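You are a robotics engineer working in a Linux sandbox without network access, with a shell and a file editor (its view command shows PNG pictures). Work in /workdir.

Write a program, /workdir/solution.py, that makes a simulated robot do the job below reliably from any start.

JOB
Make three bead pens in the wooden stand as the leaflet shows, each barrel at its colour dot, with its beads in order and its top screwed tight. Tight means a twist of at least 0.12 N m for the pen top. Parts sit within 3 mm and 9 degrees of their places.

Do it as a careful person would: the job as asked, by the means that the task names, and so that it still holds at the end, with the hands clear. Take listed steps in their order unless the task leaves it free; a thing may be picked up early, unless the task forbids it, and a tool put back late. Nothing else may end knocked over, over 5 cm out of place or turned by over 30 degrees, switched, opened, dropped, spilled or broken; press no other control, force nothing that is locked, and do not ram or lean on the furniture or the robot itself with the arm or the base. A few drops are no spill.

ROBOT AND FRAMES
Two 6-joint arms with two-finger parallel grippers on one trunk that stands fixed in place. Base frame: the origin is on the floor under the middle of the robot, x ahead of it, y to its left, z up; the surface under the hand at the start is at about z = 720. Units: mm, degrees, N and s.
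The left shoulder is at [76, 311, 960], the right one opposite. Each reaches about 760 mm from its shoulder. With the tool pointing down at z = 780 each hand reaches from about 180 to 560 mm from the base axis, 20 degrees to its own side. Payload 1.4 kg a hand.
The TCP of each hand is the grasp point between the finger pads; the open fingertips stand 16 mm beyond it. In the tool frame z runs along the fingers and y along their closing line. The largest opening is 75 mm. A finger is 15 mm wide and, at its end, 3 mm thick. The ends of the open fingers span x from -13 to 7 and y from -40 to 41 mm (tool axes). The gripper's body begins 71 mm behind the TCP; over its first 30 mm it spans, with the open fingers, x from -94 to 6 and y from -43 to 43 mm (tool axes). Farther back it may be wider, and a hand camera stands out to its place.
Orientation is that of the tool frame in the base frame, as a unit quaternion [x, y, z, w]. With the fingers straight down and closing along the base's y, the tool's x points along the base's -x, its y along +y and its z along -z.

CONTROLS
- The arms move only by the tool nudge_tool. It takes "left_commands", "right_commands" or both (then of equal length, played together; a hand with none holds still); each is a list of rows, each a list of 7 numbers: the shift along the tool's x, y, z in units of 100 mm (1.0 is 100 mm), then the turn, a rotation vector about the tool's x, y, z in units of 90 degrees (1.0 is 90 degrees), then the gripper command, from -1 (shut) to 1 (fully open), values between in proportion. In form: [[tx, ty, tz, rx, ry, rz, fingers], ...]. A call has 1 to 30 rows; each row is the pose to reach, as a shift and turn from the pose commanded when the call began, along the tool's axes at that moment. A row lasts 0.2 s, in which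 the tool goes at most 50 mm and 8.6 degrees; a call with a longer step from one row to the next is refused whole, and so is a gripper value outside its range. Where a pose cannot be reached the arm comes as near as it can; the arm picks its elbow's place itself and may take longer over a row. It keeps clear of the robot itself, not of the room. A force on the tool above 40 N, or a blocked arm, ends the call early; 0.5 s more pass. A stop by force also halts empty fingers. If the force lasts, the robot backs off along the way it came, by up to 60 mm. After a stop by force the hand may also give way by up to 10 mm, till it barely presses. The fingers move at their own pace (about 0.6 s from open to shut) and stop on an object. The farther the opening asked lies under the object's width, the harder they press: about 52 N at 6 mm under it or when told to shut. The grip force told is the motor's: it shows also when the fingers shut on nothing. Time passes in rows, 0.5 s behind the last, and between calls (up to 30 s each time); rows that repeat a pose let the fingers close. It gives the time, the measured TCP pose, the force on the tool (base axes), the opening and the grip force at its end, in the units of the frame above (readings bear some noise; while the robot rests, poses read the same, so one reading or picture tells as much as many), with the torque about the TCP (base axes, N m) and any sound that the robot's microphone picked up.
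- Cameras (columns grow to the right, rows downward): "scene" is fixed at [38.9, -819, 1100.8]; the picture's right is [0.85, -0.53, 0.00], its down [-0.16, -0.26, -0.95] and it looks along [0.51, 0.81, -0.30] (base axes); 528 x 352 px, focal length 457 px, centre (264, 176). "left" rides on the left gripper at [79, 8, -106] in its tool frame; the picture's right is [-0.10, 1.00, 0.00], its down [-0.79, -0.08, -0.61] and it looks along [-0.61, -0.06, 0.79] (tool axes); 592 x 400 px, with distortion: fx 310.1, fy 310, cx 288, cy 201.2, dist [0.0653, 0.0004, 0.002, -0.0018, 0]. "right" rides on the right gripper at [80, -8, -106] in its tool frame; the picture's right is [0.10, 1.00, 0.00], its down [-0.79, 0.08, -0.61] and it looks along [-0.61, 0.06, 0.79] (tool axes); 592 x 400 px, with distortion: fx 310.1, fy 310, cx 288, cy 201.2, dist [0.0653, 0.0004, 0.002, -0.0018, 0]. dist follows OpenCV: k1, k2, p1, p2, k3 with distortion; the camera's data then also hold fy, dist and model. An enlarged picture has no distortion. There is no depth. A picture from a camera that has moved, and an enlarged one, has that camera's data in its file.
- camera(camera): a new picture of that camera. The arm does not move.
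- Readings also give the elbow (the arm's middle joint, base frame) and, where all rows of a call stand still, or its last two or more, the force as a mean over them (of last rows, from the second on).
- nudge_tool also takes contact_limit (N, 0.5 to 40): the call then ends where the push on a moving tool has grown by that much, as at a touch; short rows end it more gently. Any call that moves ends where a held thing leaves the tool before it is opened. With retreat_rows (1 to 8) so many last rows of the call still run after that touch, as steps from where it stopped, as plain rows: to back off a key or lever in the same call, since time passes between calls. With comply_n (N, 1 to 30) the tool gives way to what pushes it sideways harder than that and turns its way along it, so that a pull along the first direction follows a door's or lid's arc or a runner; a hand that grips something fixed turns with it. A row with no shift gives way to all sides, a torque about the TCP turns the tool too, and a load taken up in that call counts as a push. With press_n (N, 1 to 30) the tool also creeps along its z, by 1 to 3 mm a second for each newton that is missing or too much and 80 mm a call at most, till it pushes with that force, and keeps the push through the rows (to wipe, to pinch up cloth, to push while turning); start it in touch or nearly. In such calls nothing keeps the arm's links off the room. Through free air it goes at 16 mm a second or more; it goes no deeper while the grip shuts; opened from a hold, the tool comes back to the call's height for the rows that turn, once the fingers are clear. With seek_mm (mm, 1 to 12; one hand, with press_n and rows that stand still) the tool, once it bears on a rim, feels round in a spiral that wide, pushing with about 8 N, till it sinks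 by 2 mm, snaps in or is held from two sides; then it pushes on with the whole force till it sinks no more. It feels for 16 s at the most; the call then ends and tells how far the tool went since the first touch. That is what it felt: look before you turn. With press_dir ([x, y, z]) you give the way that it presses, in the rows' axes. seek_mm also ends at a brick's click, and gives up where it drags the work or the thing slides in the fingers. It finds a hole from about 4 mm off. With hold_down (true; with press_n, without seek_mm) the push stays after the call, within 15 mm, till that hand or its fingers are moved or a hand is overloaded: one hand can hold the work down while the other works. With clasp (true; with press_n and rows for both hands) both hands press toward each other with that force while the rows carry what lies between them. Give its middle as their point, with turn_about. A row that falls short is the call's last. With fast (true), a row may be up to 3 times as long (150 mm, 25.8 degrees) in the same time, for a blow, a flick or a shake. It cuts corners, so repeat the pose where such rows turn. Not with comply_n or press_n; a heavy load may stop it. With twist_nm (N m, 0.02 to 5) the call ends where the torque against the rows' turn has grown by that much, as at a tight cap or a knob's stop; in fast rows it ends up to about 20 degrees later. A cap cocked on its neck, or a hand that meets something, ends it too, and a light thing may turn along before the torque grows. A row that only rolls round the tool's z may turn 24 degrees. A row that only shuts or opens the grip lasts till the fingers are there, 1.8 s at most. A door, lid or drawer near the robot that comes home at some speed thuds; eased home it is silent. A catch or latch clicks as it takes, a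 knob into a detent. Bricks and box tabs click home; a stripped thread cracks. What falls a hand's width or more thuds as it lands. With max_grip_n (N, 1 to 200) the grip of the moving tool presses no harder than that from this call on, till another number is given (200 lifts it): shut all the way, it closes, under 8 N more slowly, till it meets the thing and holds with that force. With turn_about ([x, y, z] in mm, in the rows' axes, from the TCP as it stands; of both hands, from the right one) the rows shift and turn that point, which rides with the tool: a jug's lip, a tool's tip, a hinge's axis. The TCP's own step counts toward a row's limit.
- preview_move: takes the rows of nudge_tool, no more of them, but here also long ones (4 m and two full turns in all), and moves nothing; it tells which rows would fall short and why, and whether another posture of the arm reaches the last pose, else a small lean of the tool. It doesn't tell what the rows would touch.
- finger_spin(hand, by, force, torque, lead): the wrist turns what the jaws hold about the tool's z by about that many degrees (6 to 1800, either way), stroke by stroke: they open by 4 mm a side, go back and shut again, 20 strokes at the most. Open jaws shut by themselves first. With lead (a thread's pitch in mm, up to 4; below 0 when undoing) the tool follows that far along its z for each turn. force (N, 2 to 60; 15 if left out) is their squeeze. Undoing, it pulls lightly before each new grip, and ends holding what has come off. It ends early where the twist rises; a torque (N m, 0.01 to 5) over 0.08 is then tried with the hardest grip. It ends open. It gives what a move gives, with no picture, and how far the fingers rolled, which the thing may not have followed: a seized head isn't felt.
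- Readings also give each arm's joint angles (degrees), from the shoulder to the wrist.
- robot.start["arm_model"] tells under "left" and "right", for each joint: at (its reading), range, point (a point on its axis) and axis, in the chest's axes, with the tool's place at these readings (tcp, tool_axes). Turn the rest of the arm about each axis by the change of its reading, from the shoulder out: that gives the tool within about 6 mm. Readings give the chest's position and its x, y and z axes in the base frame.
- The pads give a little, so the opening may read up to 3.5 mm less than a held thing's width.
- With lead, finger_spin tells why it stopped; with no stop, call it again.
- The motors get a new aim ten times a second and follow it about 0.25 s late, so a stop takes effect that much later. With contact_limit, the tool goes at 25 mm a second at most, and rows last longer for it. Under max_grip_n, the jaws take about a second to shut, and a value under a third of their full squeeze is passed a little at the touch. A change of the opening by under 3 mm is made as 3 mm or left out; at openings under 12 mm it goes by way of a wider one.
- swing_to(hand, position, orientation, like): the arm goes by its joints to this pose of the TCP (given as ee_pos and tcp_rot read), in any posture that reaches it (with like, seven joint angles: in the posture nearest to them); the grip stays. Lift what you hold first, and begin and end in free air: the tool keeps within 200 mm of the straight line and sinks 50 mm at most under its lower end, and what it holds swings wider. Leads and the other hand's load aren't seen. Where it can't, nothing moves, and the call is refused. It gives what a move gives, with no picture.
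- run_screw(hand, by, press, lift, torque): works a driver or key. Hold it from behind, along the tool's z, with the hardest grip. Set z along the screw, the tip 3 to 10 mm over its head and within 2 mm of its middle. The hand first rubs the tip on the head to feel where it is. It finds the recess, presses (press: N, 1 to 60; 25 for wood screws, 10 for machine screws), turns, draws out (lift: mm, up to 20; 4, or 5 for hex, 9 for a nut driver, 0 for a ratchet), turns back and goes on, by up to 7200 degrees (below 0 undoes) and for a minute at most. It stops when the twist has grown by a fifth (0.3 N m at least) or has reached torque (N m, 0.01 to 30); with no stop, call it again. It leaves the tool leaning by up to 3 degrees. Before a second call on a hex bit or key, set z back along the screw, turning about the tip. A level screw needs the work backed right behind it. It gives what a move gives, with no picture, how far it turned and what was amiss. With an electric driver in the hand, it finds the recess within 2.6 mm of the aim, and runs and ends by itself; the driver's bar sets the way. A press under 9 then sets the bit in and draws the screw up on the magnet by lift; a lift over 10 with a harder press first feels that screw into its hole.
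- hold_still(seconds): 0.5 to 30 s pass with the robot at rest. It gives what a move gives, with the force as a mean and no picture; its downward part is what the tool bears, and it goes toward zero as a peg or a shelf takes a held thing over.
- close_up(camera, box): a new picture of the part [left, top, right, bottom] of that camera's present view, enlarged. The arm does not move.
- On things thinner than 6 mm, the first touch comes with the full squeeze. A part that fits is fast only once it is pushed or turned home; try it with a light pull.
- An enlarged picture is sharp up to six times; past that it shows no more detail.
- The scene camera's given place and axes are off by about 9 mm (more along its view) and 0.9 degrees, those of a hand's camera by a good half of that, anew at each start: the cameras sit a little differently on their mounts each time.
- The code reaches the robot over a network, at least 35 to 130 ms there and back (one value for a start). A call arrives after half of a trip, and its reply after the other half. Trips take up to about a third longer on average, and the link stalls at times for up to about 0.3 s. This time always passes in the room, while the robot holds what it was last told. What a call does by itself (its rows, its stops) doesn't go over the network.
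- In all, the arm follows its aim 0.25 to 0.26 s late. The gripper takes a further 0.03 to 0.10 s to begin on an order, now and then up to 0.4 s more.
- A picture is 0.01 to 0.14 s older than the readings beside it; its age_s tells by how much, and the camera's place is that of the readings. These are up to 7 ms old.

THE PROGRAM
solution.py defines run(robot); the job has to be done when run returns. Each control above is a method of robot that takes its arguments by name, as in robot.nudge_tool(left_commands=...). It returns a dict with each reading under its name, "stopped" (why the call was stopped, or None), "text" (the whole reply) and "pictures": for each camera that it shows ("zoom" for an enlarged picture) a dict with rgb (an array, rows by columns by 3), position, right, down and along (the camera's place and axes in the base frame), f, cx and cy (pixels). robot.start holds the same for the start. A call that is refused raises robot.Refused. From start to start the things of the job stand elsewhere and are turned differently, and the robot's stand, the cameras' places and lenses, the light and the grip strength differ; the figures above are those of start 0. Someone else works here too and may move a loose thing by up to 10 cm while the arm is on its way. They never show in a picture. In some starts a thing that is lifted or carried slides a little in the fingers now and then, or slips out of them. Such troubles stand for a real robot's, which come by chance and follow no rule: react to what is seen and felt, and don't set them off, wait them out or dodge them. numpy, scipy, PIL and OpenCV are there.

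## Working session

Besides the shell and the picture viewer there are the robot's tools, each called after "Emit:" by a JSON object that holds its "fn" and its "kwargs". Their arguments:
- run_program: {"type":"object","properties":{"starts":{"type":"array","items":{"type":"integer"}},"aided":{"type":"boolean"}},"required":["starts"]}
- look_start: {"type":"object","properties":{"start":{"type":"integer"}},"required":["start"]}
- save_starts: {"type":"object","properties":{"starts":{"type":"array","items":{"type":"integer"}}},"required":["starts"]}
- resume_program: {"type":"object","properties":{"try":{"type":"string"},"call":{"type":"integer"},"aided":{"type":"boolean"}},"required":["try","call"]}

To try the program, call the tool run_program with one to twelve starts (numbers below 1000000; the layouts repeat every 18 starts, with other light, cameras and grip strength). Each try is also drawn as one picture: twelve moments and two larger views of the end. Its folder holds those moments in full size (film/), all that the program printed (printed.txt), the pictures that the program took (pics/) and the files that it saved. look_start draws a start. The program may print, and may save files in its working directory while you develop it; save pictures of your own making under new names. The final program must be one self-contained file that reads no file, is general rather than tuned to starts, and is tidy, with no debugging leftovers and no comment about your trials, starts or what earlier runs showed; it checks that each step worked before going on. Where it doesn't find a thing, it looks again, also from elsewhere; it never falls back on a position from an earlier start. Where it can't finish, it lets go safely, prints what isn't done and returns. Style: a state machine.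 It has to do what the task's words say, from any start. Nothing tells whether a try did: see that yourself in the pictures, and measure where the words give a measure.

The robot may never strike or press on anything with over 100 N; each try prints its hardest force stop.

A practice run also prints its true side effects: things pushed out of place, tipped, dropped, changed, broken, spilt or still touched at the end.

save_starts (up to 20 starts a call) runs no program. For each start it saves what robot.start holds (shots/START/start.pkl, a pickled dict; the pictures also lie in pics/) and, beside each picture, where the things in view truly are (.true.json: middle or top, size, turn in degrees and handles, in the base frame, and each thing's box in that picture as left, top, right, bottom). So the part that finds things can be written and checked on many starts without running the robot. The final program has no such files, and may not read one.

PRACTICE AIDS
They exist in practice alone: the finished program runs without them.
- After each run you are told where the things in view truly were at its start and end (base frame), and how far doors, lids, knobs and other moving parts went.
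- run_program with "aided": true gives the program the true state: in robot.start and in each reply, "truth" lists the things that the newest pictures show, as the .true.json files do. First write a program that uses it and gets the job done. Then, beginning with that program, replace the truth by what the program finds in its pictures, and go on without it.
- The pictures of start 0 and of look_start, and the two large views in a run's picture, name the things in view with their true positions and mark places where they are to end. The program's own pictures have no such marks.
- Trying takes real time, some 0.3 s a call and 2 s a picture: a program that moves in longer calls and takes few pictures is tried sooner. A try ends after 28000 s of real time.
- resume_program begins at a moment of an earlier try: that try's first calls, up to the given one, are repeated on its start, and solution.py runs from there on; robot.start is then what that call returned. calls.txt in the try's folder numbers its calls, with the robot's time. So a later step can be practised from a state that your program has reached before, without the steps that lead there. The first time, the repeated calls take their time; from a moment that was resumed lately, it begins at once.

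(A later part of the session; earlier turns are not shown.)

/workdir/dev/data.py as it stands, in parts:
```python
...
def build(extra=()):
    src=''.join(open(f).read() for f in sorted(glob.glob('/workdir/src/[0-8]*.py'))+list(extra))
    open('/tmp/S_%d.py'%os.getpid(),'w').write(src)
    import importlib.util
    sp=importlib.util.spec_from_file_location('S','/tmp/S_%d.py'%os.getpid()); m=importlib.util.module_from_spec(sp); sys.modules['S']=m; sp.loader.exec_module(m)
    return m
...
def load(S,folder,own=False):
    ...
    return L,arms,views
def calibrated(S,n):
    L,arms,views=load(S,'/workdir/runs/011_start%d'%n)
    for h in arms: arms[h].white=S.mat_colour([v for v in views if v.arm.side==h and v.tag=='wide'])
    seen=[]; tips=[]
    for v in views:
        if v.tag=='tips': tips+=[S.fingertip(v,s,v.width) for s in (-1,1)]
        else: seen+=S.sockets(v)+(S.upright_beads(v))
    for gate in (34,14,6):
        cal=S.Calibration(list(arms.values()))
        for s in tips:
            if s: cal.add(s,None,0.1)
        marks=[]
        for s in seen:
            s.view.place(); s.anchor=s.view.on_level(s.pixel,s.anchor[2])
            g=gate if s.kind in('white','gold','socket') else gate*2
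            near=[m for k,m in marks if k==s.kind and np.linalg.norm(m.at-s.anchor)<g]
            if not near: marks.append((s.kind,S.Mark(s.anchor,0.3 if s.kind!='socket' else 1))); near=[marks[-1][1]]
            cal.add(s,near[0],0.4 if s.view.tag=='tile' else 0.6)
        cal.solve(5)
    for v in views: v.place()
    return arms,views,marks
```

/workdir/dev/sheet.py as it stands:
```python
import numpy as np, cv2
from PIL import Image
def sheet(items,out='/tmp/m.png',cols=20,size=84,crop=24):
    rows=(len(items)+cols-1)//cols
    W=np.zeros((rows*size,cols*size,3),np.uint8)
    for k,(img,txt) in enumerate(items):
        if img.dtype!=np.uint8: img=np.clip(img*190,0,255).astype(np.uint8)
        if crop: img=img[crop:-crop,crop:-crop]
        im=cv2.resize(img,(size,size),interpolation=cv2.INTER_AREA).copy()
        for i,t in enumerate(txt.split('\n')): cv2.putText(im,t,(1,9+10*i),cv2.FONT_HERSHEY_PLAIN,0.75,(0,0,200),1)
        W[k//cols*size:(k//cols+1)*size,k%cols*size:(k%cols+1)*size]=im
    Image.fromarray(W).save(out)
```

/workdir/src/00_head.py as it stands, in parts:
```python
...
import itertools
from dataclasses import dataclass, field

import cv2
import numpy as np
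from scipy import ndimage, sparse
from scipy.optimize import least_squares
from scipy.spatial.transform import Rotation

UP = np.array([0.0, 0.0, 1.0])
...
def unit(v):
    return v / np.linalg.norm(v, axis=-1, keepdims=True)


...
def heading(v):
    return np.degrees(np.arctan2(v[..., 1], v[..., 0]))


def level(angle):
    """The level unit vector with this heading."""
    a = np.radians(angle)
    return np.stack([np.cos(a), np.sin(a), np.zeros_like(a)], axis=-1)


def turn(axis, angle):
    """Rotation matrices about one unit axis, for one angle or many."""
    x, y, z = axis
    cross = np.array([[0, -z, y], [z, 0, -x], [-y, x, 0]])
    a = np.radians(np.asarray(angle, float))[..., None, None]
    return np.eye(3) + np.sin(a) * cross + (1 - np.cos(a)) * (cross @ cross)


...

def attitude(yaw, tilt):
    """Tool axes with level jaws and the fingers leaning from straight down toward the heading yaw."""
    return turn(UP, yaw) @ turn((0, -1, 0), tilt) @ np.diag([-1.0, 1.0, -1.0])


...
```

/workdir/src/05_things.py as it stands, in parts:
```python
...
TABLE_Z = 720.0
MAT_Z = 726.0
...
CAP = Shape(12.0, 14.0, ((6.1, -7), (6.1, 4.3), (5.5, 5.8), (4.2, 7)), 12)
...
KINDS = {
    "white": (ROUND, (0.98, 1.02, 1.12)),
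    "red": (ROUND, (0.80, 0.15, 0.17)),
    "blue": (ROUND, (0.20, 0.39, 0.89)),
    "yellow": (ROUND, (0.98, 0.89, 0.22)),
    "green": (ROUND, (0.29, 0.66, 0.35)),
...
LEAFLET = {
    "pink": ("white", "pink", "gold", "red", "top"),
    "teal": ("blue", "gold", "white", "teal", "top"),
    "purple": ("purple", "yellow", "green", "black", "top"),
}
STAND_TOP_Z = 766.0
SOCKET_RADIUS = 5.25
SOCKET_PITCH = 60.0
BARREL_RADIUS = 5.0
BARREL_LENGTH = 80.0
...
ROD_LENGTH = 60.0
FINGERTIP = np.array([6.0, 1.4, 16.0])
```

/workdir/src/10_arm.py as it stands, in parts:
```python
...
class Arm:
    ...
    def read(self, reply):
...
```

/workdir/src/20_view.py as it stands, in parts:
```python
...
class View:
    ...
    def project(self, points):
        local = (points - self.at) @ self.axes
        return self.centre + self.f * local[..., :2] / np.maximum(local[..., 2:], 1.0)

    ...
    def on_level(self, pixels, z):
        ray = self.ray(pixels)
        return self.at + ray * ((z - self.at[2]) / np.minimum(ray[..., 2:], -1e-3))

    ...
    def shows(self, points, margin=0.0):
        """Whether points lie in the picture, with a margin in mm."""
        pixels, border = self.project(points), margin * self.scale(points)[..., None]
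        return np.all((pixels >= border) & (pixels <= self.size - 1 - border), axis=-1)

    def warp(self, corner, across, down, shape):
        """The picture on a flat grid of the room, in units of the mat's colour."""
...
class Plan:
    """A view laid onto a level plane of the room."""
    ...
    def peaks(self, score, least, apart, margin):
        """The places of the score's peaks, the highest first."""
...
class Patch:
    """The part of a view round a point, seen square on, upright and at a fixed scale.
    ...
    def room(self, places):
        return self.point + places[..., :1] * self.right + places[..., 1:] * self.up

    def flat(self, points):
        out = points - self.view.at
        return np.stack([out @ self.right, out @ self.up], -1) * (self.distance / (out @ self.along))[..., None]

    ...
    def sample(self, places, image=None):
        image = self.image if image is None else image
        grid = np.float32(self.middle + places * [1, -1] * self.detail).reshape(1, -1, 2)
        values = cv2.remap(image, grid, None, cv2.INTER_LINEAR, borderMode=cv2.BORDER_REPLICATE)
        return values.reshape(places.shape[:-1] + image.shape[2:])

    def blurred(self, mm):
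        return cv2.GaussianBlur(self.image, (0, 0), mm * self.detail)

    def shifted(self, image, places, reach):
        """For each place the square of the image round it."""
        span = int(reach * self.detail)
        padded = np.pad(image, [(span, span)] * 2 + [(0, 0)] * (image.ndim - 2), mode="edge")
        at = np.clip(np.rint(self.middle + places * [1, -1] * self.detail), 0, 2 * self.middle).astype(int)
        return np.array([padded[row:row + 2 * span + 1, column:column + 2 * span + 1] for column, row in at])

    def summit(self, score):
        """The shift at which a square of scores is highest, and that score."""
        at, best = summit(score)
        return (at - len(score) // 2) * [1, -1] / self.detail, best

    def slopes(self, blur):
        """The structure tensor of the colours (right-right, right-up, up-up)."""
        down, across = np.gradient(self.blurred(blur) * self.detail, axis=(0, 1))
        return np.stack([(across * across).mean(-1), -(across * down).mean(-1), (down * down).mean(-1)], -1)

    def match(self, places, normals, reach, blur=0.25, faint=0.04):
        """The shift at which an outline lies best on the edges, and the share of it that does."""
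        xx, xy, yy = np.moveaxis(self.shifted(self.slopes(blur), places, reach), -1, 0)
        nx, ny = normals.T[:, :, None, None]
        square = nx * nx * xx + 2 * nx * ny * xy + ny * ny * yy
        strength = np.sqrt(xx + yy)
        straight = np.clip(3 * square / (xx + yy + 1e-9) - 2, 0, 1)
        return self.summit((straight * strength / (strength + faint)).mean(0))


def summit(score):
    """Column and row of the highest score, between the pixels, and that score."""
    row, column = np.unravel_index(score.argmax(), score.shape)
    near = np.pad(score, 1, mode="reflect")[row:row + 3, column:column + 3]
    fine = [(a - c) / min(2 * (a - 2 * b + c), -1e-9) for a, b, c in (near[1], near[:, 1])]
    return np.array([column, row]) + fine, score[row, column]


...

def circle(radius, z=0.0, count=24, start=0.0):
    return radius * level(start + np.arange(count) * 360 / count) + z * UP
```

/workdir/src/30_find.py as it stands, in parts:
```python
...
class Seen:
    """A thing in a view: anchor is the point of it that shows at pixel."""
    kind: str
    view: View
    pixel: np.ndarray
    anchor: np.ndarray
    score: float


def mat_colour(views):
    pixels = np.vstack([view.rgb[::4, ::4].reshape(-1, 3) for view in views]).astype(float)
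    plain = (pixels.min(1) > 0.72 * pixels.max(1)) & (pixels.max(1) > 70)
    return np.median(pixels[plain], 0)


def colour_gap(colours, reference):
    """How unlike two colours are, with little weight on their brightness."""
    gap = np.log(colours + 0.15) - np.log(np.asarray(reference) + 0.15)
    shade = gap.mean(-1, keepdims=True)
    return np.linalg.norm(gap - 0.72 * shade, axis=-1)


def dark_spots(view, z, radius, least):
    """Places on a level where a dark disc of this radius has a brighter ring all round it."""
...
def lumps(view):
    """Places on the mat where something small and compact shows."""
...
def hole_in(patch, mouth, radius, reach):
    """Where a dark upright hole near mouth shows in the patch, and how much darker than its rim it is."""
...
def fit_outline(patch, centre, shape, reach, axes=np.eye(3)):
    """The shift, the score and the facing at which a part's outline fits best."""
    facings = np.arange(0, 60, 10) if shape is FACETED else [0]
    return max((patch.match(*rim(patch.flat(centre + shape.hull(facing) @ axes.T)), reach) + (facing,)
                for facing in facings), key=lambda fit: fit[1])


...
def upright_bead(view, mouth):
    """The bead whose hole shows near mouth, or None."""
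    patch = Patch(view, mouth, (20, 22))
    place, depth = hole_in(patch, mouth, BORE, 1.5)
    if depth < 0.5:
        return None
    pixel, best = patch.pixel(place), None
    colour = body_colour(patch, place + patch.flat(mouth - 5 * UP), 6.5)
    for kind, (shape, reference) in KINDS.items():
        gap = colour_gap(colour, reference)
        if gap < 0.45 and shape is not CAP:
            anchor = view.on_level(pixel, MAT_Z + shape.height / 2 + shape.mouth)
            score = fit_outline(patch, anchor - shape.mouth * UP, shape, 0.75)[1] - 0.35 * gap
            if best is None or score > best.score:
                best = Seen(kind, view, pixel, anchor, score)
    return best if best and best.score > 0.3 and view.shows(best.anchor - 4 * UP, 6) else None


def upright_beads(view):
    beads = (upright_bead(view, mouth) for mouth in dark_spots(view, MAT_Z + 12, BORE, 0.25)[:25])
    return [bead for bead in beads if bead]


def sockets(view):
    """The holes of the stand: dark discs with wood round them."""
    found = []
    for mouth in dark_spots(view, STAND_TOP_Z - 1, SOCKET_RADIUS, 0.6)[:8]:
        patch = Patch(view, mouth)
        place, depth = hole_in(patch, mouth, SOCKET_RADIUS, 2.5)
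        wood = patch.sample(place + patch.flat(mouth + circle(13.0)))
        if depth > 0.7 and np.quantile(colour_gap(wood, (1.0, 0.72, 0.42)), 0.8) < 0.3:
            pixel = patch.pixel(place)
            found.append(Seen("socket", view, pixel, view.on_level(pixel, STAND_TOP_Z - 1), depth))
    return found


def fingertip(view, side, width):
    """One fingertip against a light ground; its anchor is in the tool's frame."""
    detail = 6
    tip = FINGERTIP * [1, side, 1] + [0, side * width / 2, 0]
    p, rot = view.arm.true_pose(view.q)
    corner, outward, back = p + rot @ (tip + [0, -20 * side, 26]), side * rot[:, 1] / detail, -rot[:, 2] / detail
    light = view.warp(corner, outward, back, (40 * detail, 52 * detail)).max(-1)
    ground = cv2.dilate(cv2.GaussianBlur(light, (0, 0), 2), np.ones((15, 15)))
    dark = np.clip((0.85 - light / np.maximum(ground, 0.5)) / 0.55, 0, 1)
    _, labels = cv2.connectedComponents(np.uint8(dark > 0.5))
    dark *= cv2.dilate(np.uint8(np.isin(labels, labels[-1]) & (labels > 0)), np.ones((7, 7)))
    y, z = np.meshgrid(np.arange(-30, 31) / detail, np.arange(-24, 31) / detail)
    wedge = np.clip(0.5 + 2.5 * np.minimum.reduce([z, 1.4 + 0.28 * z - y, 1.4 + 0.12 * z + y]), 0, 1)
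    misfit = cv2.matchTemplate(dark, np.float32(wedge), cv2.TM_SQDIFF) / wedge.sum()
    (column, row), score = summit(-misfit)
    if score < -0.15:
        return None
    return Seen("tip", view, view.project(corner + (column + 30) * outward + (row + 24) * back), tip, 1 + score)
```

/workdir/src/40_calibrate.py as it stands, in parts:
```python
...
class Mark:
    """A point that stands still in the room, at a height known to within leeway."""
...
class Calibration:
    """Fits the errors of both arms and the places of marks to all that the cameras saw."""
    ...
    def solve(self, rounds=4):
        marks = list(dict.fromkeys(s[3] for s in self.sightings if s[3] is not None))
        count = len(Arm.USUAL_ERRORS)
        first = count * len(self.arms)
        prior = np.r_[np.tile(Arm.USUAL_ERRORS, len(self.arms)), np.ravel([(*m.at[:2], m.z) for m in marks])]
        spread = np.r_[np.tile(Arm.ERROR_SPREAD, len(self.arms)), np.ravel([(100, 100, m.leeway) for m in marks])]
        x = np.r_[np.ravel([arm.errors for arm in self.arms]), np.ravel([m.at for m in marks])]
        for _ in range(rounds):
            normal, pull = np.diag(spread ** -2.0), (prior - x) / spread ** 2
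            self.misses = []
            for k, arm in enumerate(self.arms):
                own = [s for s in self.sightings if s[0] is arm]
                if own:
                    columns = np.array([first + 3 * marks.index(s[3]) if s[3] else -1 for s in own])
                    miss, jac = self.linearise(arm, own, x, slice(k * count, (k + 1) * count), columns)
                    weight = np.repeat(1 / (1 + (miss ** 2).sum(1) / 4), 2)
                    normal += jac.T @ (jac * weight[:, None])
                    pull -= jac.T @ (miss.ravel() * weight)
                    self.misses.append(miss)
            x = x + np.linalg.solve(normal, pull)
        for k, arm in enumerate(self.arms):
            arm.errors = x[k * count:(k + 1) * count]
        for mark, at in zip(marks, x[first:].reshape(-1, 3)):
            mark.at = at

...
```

View /tmp/m.png

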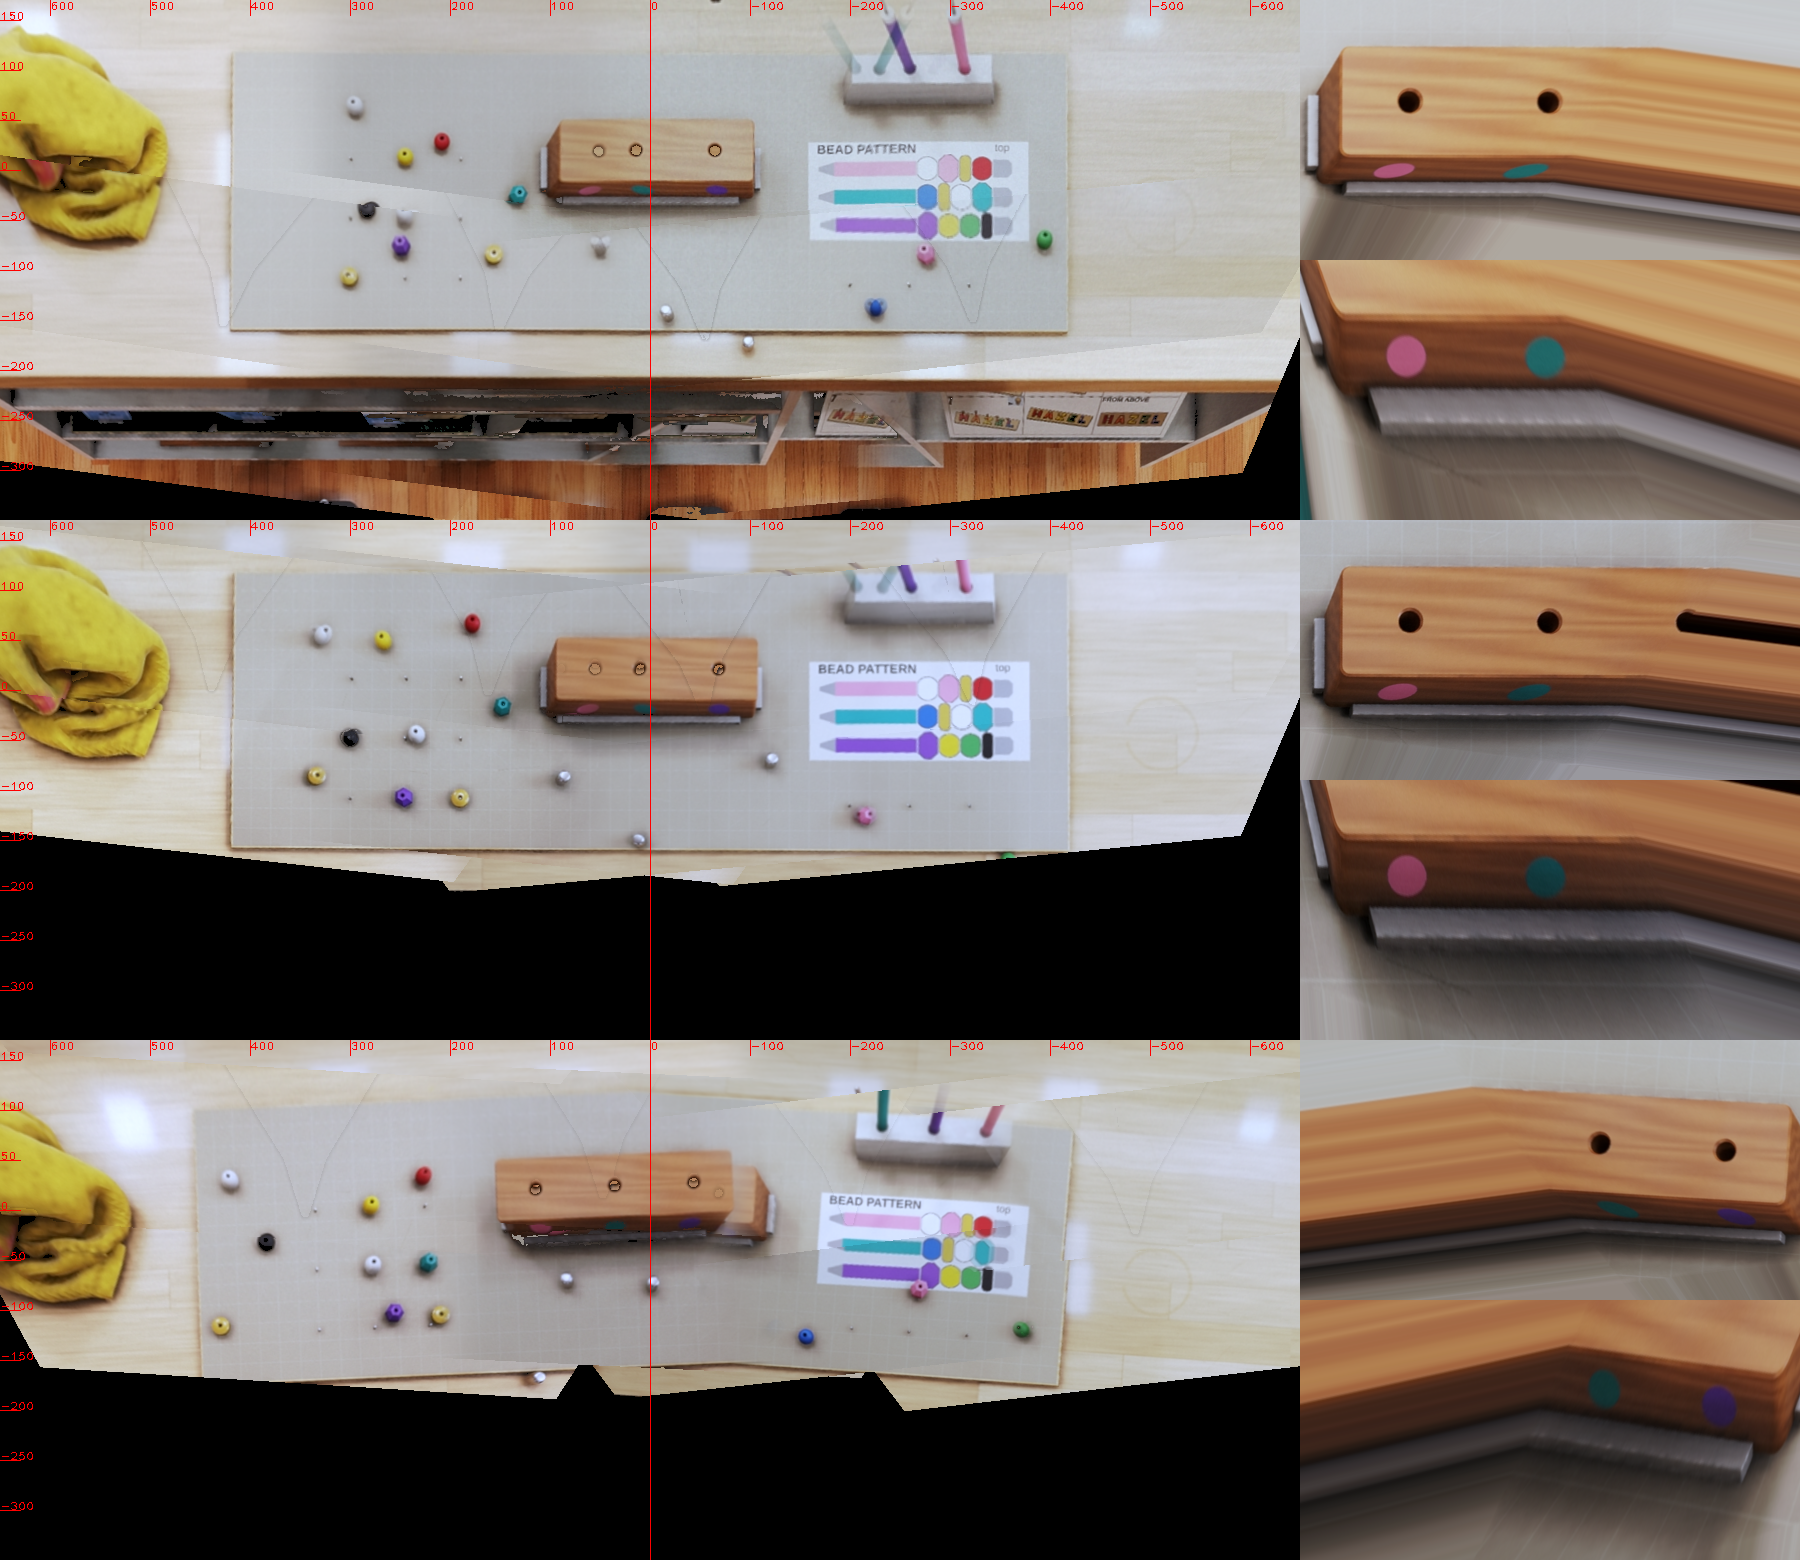

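```bash
cd /workdir
python3 - <<'EOF'
s=open('/workdir/src/05_things.py').read()
s=s.replace('SOCKET_PITCH = 60.0\n','SOCKET_PITCH = 70.0\nDOT_FROM_SOCKET = np.array([-27.0, 0.0, -15.0])\n')
s=s.replace('''FINGERTIP = np''','''COLLAR = 3.0

# Corners of what is fixed round the stand: x and y from its middle, z from the floor.
MAT = np.array([[-162, -419, TABLE_Z - 50], [116, 419, MAT_Z]])
TABLE = np.array([[-208, -900, TABLE_Z - 50], [400, 900, TABLE_Z]])
FIXTURES = np.array([
    [[-28, -106, MAT_Z], [28, 106, STAND_TOP_Z]],
    [[-35, -112, MAT_Z], [35, 112, MAT_Z + 10]],
    [[64, -347, MAT_Z], [96, -193, MAT_Z + 24]],
    [[-90, 480, TABLE_Z], [170, 720, TABLE_Z + 110]],
    [[215, -900, TABLE_Z], [600, 900, TABLE_Z + 380]],
])
PEDESTAL = np.array([[-200, -380, 0], [150, 380, 745]])

FINGERTIP = np''')
open('/workdir/src/05_things.py','w').write(s)

s=open('/workdir/src/30_find.py').read()
a=s.index('def sockets(view)'); b=s.index('def fingertip(')
s=s[:a]+'''def likest(colour, kinds, most):
    """The kind that has this colour, or None."""
    gap, kind = min((colour_gap(colour, KINDS[kind][1]), kind) for kind in kinds)
    return kind if gap < most else None


def sockets(view):
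    """The holes of the stand, each named after the colour of its dot."""
    found = []
    for mouth in dark_spots(view, STAND_TOP_Z - 1, SOCKET_RADIUS, 0.6)[:8]:
        patch = Patch(view, mouth, (30, 45))
        place, depth = hole_in(patch, mouth, SOCKET_RADIUS, 2.5)
        wood = patch.sample(place + patch.flat(mouth + circle(13.0)))
        if depth < 0.7 or np.quantile(colour_gap(wood, (1.0, 0.72, 0.42)), 0.8) > 0.3:
            continue
        pixel = patch.pixel(place)
        anchor = view.on_level(pixel, STAND_TOP_Z - 1)
        dot = anchor + DOT_FROM_SOCKET + np.linspace(-14, 14, 15)[:, None] * UP
        colours = patch.sample(patch.flat(dot))
        colour = np.median(colours[np.argsort(colours[:, 2] / colours.sum(1))[-5:]], 0)
        kind = likest(colour * 0.9 / colour.max(), LEAFLET, 0.5)
        if kind and view.shows(dot[7], 5):
            found.append(Seen(kind + " socket", view, pixel, anchor, depth))
    return found


def barrel_near(view, kind, neck, reach):
    """An upright barrel, measured at its neck, where its colour ends under the collar; or None."""
    patch = Patch(view, neck - 12 * UP, (12 + reach, 26 + reach))
    ahead = unit(patch.along * [1, 1, 0])
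    outward = np.vstack([np.repeat([patch.right, -patch.right], 10, 0),
                         level(heading(-ahead) + np.linspace(-55, 55, 10))])
    heights = np.r_[np.tile(np.linspace(-30, -2, 10), 2), np.zeros(10)]
    places = patch.flat(neck + BARREL_RADIUS * outward + heights[:, None] * UP)
    normals = np.vstack([np.repeat([[1, 0], [-1, 0]], 10, 0), np.tile([0, 1], (10, 1))])
    unlike = np.float32(np.minimum(colour_gap(patch.blurred(0.15), KINDS[kind][1]), 0.8))
    inner, outer = (patch.shifted(unlike, places + k * normals, reach) for k in (-0.6, 0.6))
    shift, step = patch.summit((outer - inner).mean(0))
    colour = np.median(patch.sample(patch.flat(neck - np.arange(8, 32, 3)[:, None] * UP) + shift), 0)
    if step < 0.12 or likest(colour, LEAFLET, 0.4) != kind or not view.shows(neck, 8):
        return None
    pixel = patch.pixel(patch.flat(neck) + shift)
    return Seen(kind + " barrel", view, pixel, view.on_level(pixel, neck[2]), step)


def racked_barrels(view):
    """Barrels that stand on the level of the mat."""
    neck_z = MAT_Z + BARREL_LENGTH - COLLAR
    plan = Plan(view, neck_z, 1.0)
    levels = [view.warp(plan.corner - down * UP, *np.eye(3)[:2], plan.image.shape[1::-1])
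              for down in (-14, 6, 14, 22, 30, 38)]
    found = []
    for kind in LEAFLET:
        like = [np.clip(1 - colour_gap(image, KINDS[kind][1]) / 0.55, 0, 0.5) for image in levels]
        score = cv2.GaussianBlur(np.float32(np.min(like[1:], 0) - like[0]), (0, 0), 1.5)
        barrels = [barrel_near(view, kind, neck, 8) for neck in plan.peaks(score, 0.15, 20, 8)[:3]]
        found += sorted(filter(None, barrels), key=lambda seen: seen.score)[-1:]
    return found


'''+s[b:]
s=s.replace('''def likest(''','''def top_near(view, centre, reach):
    """A pen top, upright or lying, by its outline and its mirroring skin; or None."""
    patch = Patch(view, centre, (14 + reach, 15 + reach))
    shift, score, _ = fit_outline(patch, centre, CAP, reach)
    skin = patch.sample(shift + np.vstack([circle(r)[:, :2] for r in (1.5, 3, 4.5)]))
    light = skin.mean(-1)
    if score < 0.27 or light.std() < 0.14 * light.mean() or colour_gap(np.median(skin, 0), KINDS["top"][1]) > 0.32:
        return None
    axis = UP
    for lying in level(np.arange(0, 180, 15)):
        fit = fit_outline(patch, centre, CAP, reach, frame(lying))
        if fit[1] > score + 0.02 * (axis is UP):
            (shift, score, _), axis = fit, lying
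    pixel = patch.pixel(shift)
    if score < 0.38 or not view.shows(patch.room(shift), 8):
        return None
    return Seen("top", view, pixel, view.on_level(pixel, centre[2]), score, axis)


def likest(''',1)
s=s.replace('''    score: float

''','''    score: float
    axis: np.ndarray = None

''',1)
s=s.replace('best = Seen(kind, view, pixel, anchor, score)','best = Seen(kind, view, pixel, anchor, score, UP)')
s=s.replace('if score < -0.15:','if score < -0.25:')
open('/workdir/src/30_find.py','w').write(s)

s=open('/workdir/src/20_view.py').read()
a=s.index('    def slopes'); b=s.index('        nx, ny = normals')
s=s[:a]+'''    @cached_property
    def slopes(self):
        """The structure tensor of the colours (right-right, right-up, up-up)."""
        down, across = np.gradient(self.blurred(1 / self.detail) * self.detail, axis=(0, 1))
        return np.stack([(across * across).mean(-1), -(across * down).mean(-1), (down * down).mean(-1)], -1)

    def match(self, places, normals, reach, faint=0.04):
        """The shift at which an outline lies best on the edges, and the share of it that does."""
        xx, xy, yy = np.moveaxis(self.shifted(self.slopes, places, reach), -1, 0)
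'''+s[b:]
s=s.replace('nx, ny = normals.T[:, :, None, None]','nx, ny = np.float32(normals).T[:, :, None, None]')
open('/workdir/src/20_view.py','w').write(s)
s=open('/workdir/src/00_head.py').read()
s=s.replace('from dataclasses import dataclass, field\n','from dataclasses import dataclass, field\nfrom functools import cached_property\n')
s=s.replace('from scipy import ndimage, sparse\nfrom scipy.optimize import least_squares\n','from scipy.spatial import cKDTree\n')
s=s.replace('''def attitude(''','''def frame(axis):
    """The least turn that takes the upright to this axis."""
    hinge = np.cross(UP, axis) + [1e-9, 0, 0]
    return turn(unit(hinge), np.degrees(np.arccos(np.clip(axis[2], -1, 1))))


def circle(radius, z=0.0, count=24, start=0.0):
    return radius * level(start + np.arange(count) * 360 / count) + z * UP


def attitude(''')
open('/workdir/src/00_head.py','w').write(s)
s=open('/workdir/src/20_view.py').read()
s=s[:s.index('\n\ndef circle(')]
open('/workdir/src/20_view.py','w').write(s)
s=open('/workdir/src/40_calibrate.py').read()
s=s.replace('''            normal, pull = np.diag(spread ** -2.0), (prior - x) / spread ** 2
''','''            firmness = 1 / (spread ** 2 + (prior - x) ** 2 / 6)
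            normal, pull = np.diag(firmness), (prior - x) * firmness
''')
open('/workdir/src/40_calibrate.py','w').write(s)
EOF
cat > dev/d3.py <<'EOF'
import sys,time; sys.path.insert(0,'/workdir/dev'); sys.path.insert(0,'/workdir')
from data import *
from sheet import *
from collections import Counter
np.set_printoptions(precision=1,suppress=True,linewidth=170)
S=build(); items=[]
for n in (0,2,3,5,9,13,15,16,17):
    L,arms,views=load(S,'/workdir/runs/011_start%d'%n)
    for h in arms: arms[h].white=S.mat_colour([v for v in views if v.arm.side==h and v.tag=='wide'])
    t=time.process_time(); seen=[]
    for v in views:
        if v.tag!='tips': seen+=S.sockets(v)+S.racked_barrels(v)
    t1=time.process_time()
    for v in views:
        if v.tag=='tile': seen+=[s for s in (S.top_near(v,p,6) for p in S.lumps(v)[:25]) if s]
    print(n,'%.1f %.1f'%(t1-t,time.process_time()-t1),dict(Counter(s.kind for s in seen)))
    for k in sorted({s.kind for s in seen}-{'top'}):
        A=np.array([s.anchor for s in seen if s.kind==k]); d=np.linalg.norm(A-np.median(A,0),axis=1)
        if d.max()>30: print('   ',k,d)
    for s in seen:
        if s.kind=='top' or (n in(0,13) and 'barrel' in s.kind): items.append((S.Patch(s.view,s.anchor).image,'%d %.2f %s'%(n,s.score,'' if s.axis is None or s.axis[2]>.5 else 'L%d'%S.heading(s.axis))))
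sheet(items,cols=22,size=80)
EOF
python3 dev/d3.py
```

```text
0 9.5 2.3 {'teal socket': 6, 'purple socket': 3, 'pink socket': 8, 'teal barrel': 9, 'pink barrel': 1, 'purple barrel': 6, 'top': 25}
    pink socket [ 4.1  1.1  1.1  8.2 14.2 15.7 15.6 39.7]
    teal barrel [  9.9 399.8  26.   26.    7.6   7.9   6.6   5.9  16.6]
2 9.7 1.9 {'teal socket': 6, 'purple socket': 6, 'pink socket': 6, 'teal barrel': 7, 'purple barrel': 6, 'top': 21}
    purple socket [51.5 47.3 27.5 27.9 22.6 19.3]
    teal barrel [  4.8   0.4   0.7  24.9  25.1  25.8 160.2]
    teal socket [20.3 17.5 17.4 35.2 35.6 43.5]
3 9.8 1.7 {'teal socket': 7, 'pink socket': 6, 'purple socket': 6, 'purple barrel': 8, 'teal barrel': 7, 'top': 19}
    purple barrel [543.4 543.4   5.8 154.3   8.8   8.4  13.8  13.6]
    purple socket [ 7.7  7.2  4.9  4.4 25.2 30. ]
    teal barrel [ 17.3  18.5  17.7   1.    0.1   9.8 175.8]
    teal socket [ 8.1  7.5  7.5  0.9  4.1  3.6 36.2]
5 9.7 1.7 {'purple socket': 8, 'teal socket': 6, 'pink barrel': 1, 'pink socket': 6, 'purple barrel': 8, 'teal barrel': 5, 'top': 16}
    purple socket [27.9 30.3 30.4 16.6 18.9 18.6 41.1 32.5]
    teal barrel [  8.4   8.5   5.8 171.4  16.6]
9 9.8 2.5 {'teal barrel': 9, 'purple barrel': 8, 'purple socket': 11, 'pink socket': 6, 'teal socket': 7, 'pink barrel': 2, 'top': 20}
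    pink barrel [117.7 117.7]
    purple barrel [63.4 49.9 10.8 11.   8.7  8.5 19.6 23.1]
    purple socket [27.5 11.  10.9 19.7 15.4 12.8  8.6  3.8  4.2 40.8 44.6]
    teal barrel [52.1 39.5  8.4 18.2 11.8 11.5 17.9 30.7 34.6]
13 9.9 1.8 {'purple socket': 6, 'pink socket': 5, 'teal barrel': 6, 'purple barrel': 8, 'teal socket': 4, 'pink barrel': 2, 'top': 17}
    pink barrel [62.7 62.7]
    pink socket [19.9  2.8  0.  37.  26.1]
    purple barrel [ 57.1 556.3  15.  151.4   3.6   4.1  26.9  19.9]
    purple socket [22.1 21.7 21.8 31.6 21.4 21.6]
    teal barrel [44.2 42.9 14.8 14.8 24.5 22. ]
15 9.9 2.6 {'purple socket': 8, 'teal socket': 7, 'pink socket': 7, 'teal barrel': 3, 'purple barrel': 3, 'pink barrel': 3, 'top': 19}
    pink barrel [493.6   0.  102.4]
    pink socket [ 6.7  6.7 11.4  9.5 10.5 39.5 39.1]
    teal socket [15.1  3.5  3.7 14.2 11.3 35.9 36. ]
16 10.1 2.6 {'teal socket': 5, 'pink socket': 8, 'purple socket': 8, 'teal barrel': 9, 'pink barrel': 1, 'purple barrel': 6, 'top': 20}
    pink socket [ 5.9  4.   0.1  0.1 42.3 22.8 22.5 24.8]
    purple socket [ 7.   7.6 42.9 29.1 28.8 10.5  4.8 14.9]
    teal barrel [ 24.5  24.3  40.4  39.1  23.9  24.    0.6 159.6   0. ]
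17 10.4 2.3 {'purple socket': 7, 'teal barrel': 7, 'teal socket': 7, 'pink socket': 5, 'purple barrel': 6, 'pink barrel': 2, 'top': 22}
```

View /tmp/m.png

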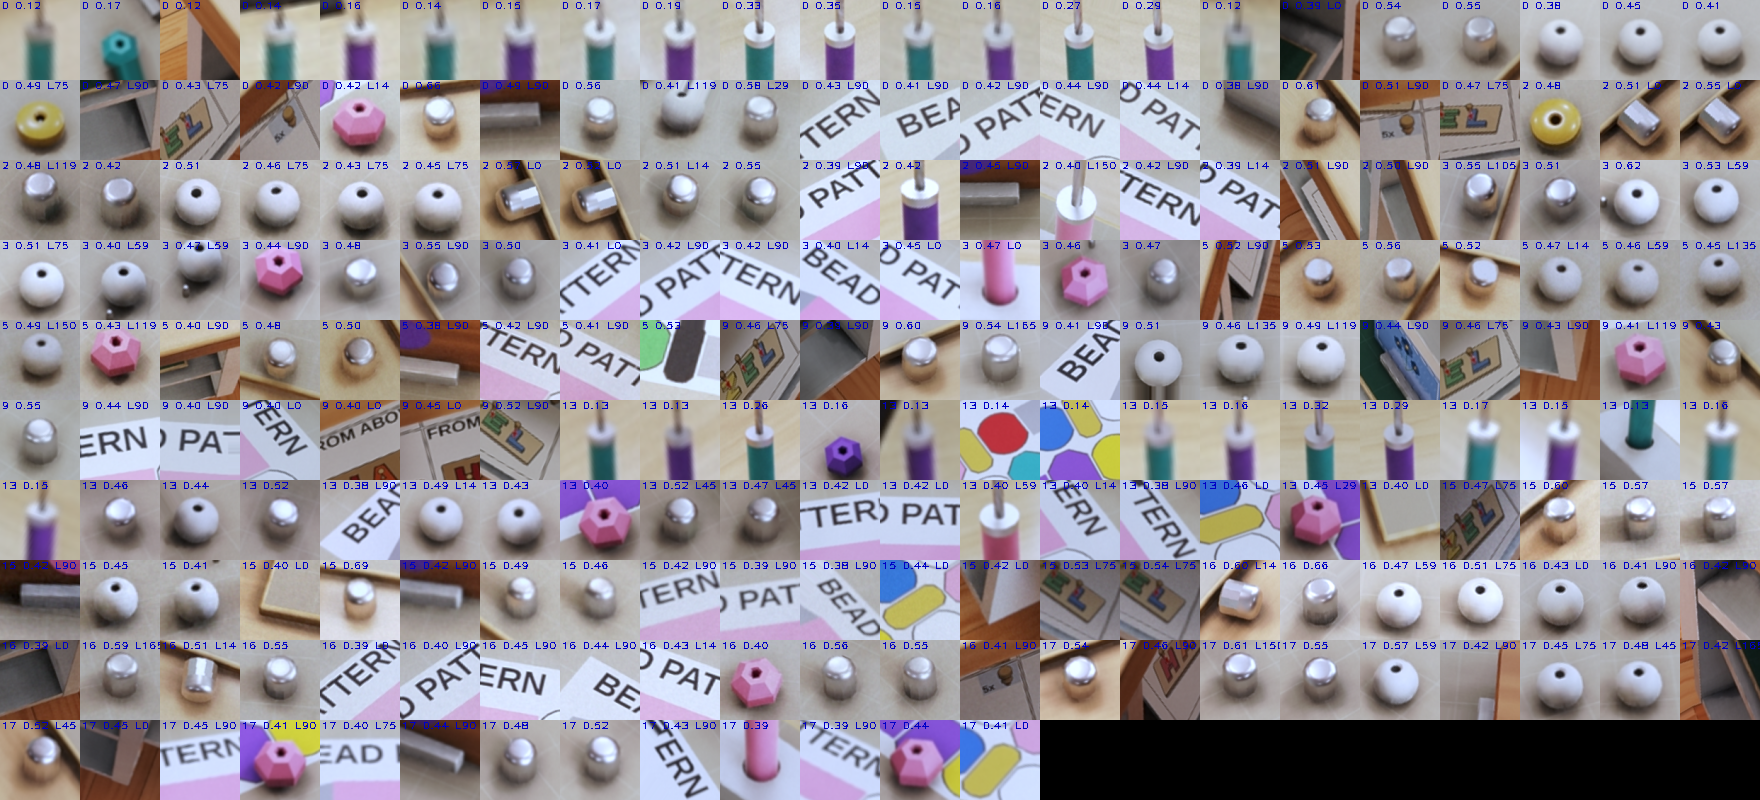

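```bash
cd /workdir && python3 - <<'EOF'
s=open('/workdir/dev/data.py').read()
s=s[:s.index('def calibrated')]+'''def calibrated(S,n):
    L,arms,views=load(S,'/workdir/runs/011_start%d'%n)
    for h in arms: arms[h].white=S.mat_colour([v for v in views if v.arm.side==h and v.tag=='wide'])
    seen=[]; tips=[]
    for v in views:
        if v.tag=='tips': tips+=[S.fingertip(v,s,v.width) for s in (-1,1)]
        else: seen+=S.sockets(v)+(S.upright_beads(v))
    for gate in (1000,8):
        cal=S.Calibration(list(arms.values()))
        for s in tips:
            if s: cal.add(s,None,0.1)
        marks=[]
        for s in seen:
            if gate>100 and s.kind in('white','gold'): continue
            s.view.place(); s.anchor=s.view.on_level(s.pixel,s.anchor[2])
            near=[m for k,m in marks if k==s.kind and np.linalg.norm(m.at-s.anchor)<gate]
            if not near: marks.append((s.kind,S.Mark(s.anchor,0.3))); near=[marks[-1][1]]
            cal.add(s,near[0],0.4 if s.view.tag=='tile' else 0.6)
        cal.solve(12)
    for v in views: v.place()
    return arms,views,marks,cal
'''
open('/workdir/dev/data.py','w').write(s)
EOF
python3 - <<'EOF'
import sys; sys.path.insert(0,'/workdir/dev')
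from data import *
np.set_printoptions(precision=2,suppress=True,linewidth=170)
S=build(); col={k:[] for k in S.LEAFLET}
for n in (0,2,3,5,9,13,15,16,17):
    arms,views,marks,cal=calibrated(S,n)
    M=dict(marks); c=M['teal socket'].at; u=S.unit(M['pink socket'].at-M['purple socket'].at); f=np.cross(u,S.UP)
    print(n,len(marks),c,np.linalg.norm(M['pink socket'].at-M['purple socket'].at).round(2),[np.percentile(np.linalg.norm(m,axis=1),[50,90,100]) for m in cal.misses])
    for k,dy in (('teal',-220),('purple',-270),('pink',-320)):
        p=c+80*f+dy*u+[0,0,20]
        for v in views:
            if v.tag=='tile' and v.shows(p,10):
                x,y=np.rint(v.project(p)).astype(int); col[k].append(np.median(v.rgb[y-3:y+4,x-3:x+4].reshape(-1,3),0)/v.arm.white)
for k in col: print(k,np.percentile(col[k],[10,50,90],axis=0).ravel())
EOF
```

```text
0 15 [510.39 -49.4  765.  ] 140.24 [array([0.26, 0.64, 0.75]), array([0.18, 0.41, 0.48])]
2 14 [409.74 -40.53 764.93] 140.68 [array([0.47, 0.88, 1.77]), array([0.28, 0.56, 0.78])]
3 13 [357.95 -50.82 764.98] 139.38 [array([0.38, 0.62, 0.88]), array([0.32, 0.49, 1.02])]
5 15 [411.3   -9.54 764.99] 138.12 [array([0.38, 0.61, 1.5 ]), array([0.4 , 0.77, 1.48])]
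9 15 [505.71 105.81 764.93] 140.32 [array([0.55, 1.25, 1.97]), array([0.51, 0.7 , 0.83])]
13 15 [375.17 100.13 764.97] 140.55 [array([0.19, 0.4 , 0.49]), array([0.18, 0.38, 0.42])]
15 15 [570.58  55.14 765.03] 139.74 [array([0.29, 0.61, 0.84]), array([0.1 , 0.21, 0.41])]
16 15 [ 501.36 -105.68  764.98] 139.39 [array([0.41, 0.83, 1.46]), array([0.53, 1.72, 2.58])]
17 15 [462.14  47.77 764.98] 140.38 [array([0.64, 1.11, 1.91]), array([0.42, 0.71, 0.95])]
pink [0.84 0.4  0.59 0.94 0.59 0.82 1.08 0.85 1.12]
teal [0.17 0.44 0.46 0.2  0.59 0.61 0.25 0.81 0.86]
purple [0.36 0.21 0.53 0.48 0.28 0.78 0.69 0.42 0.98]
```

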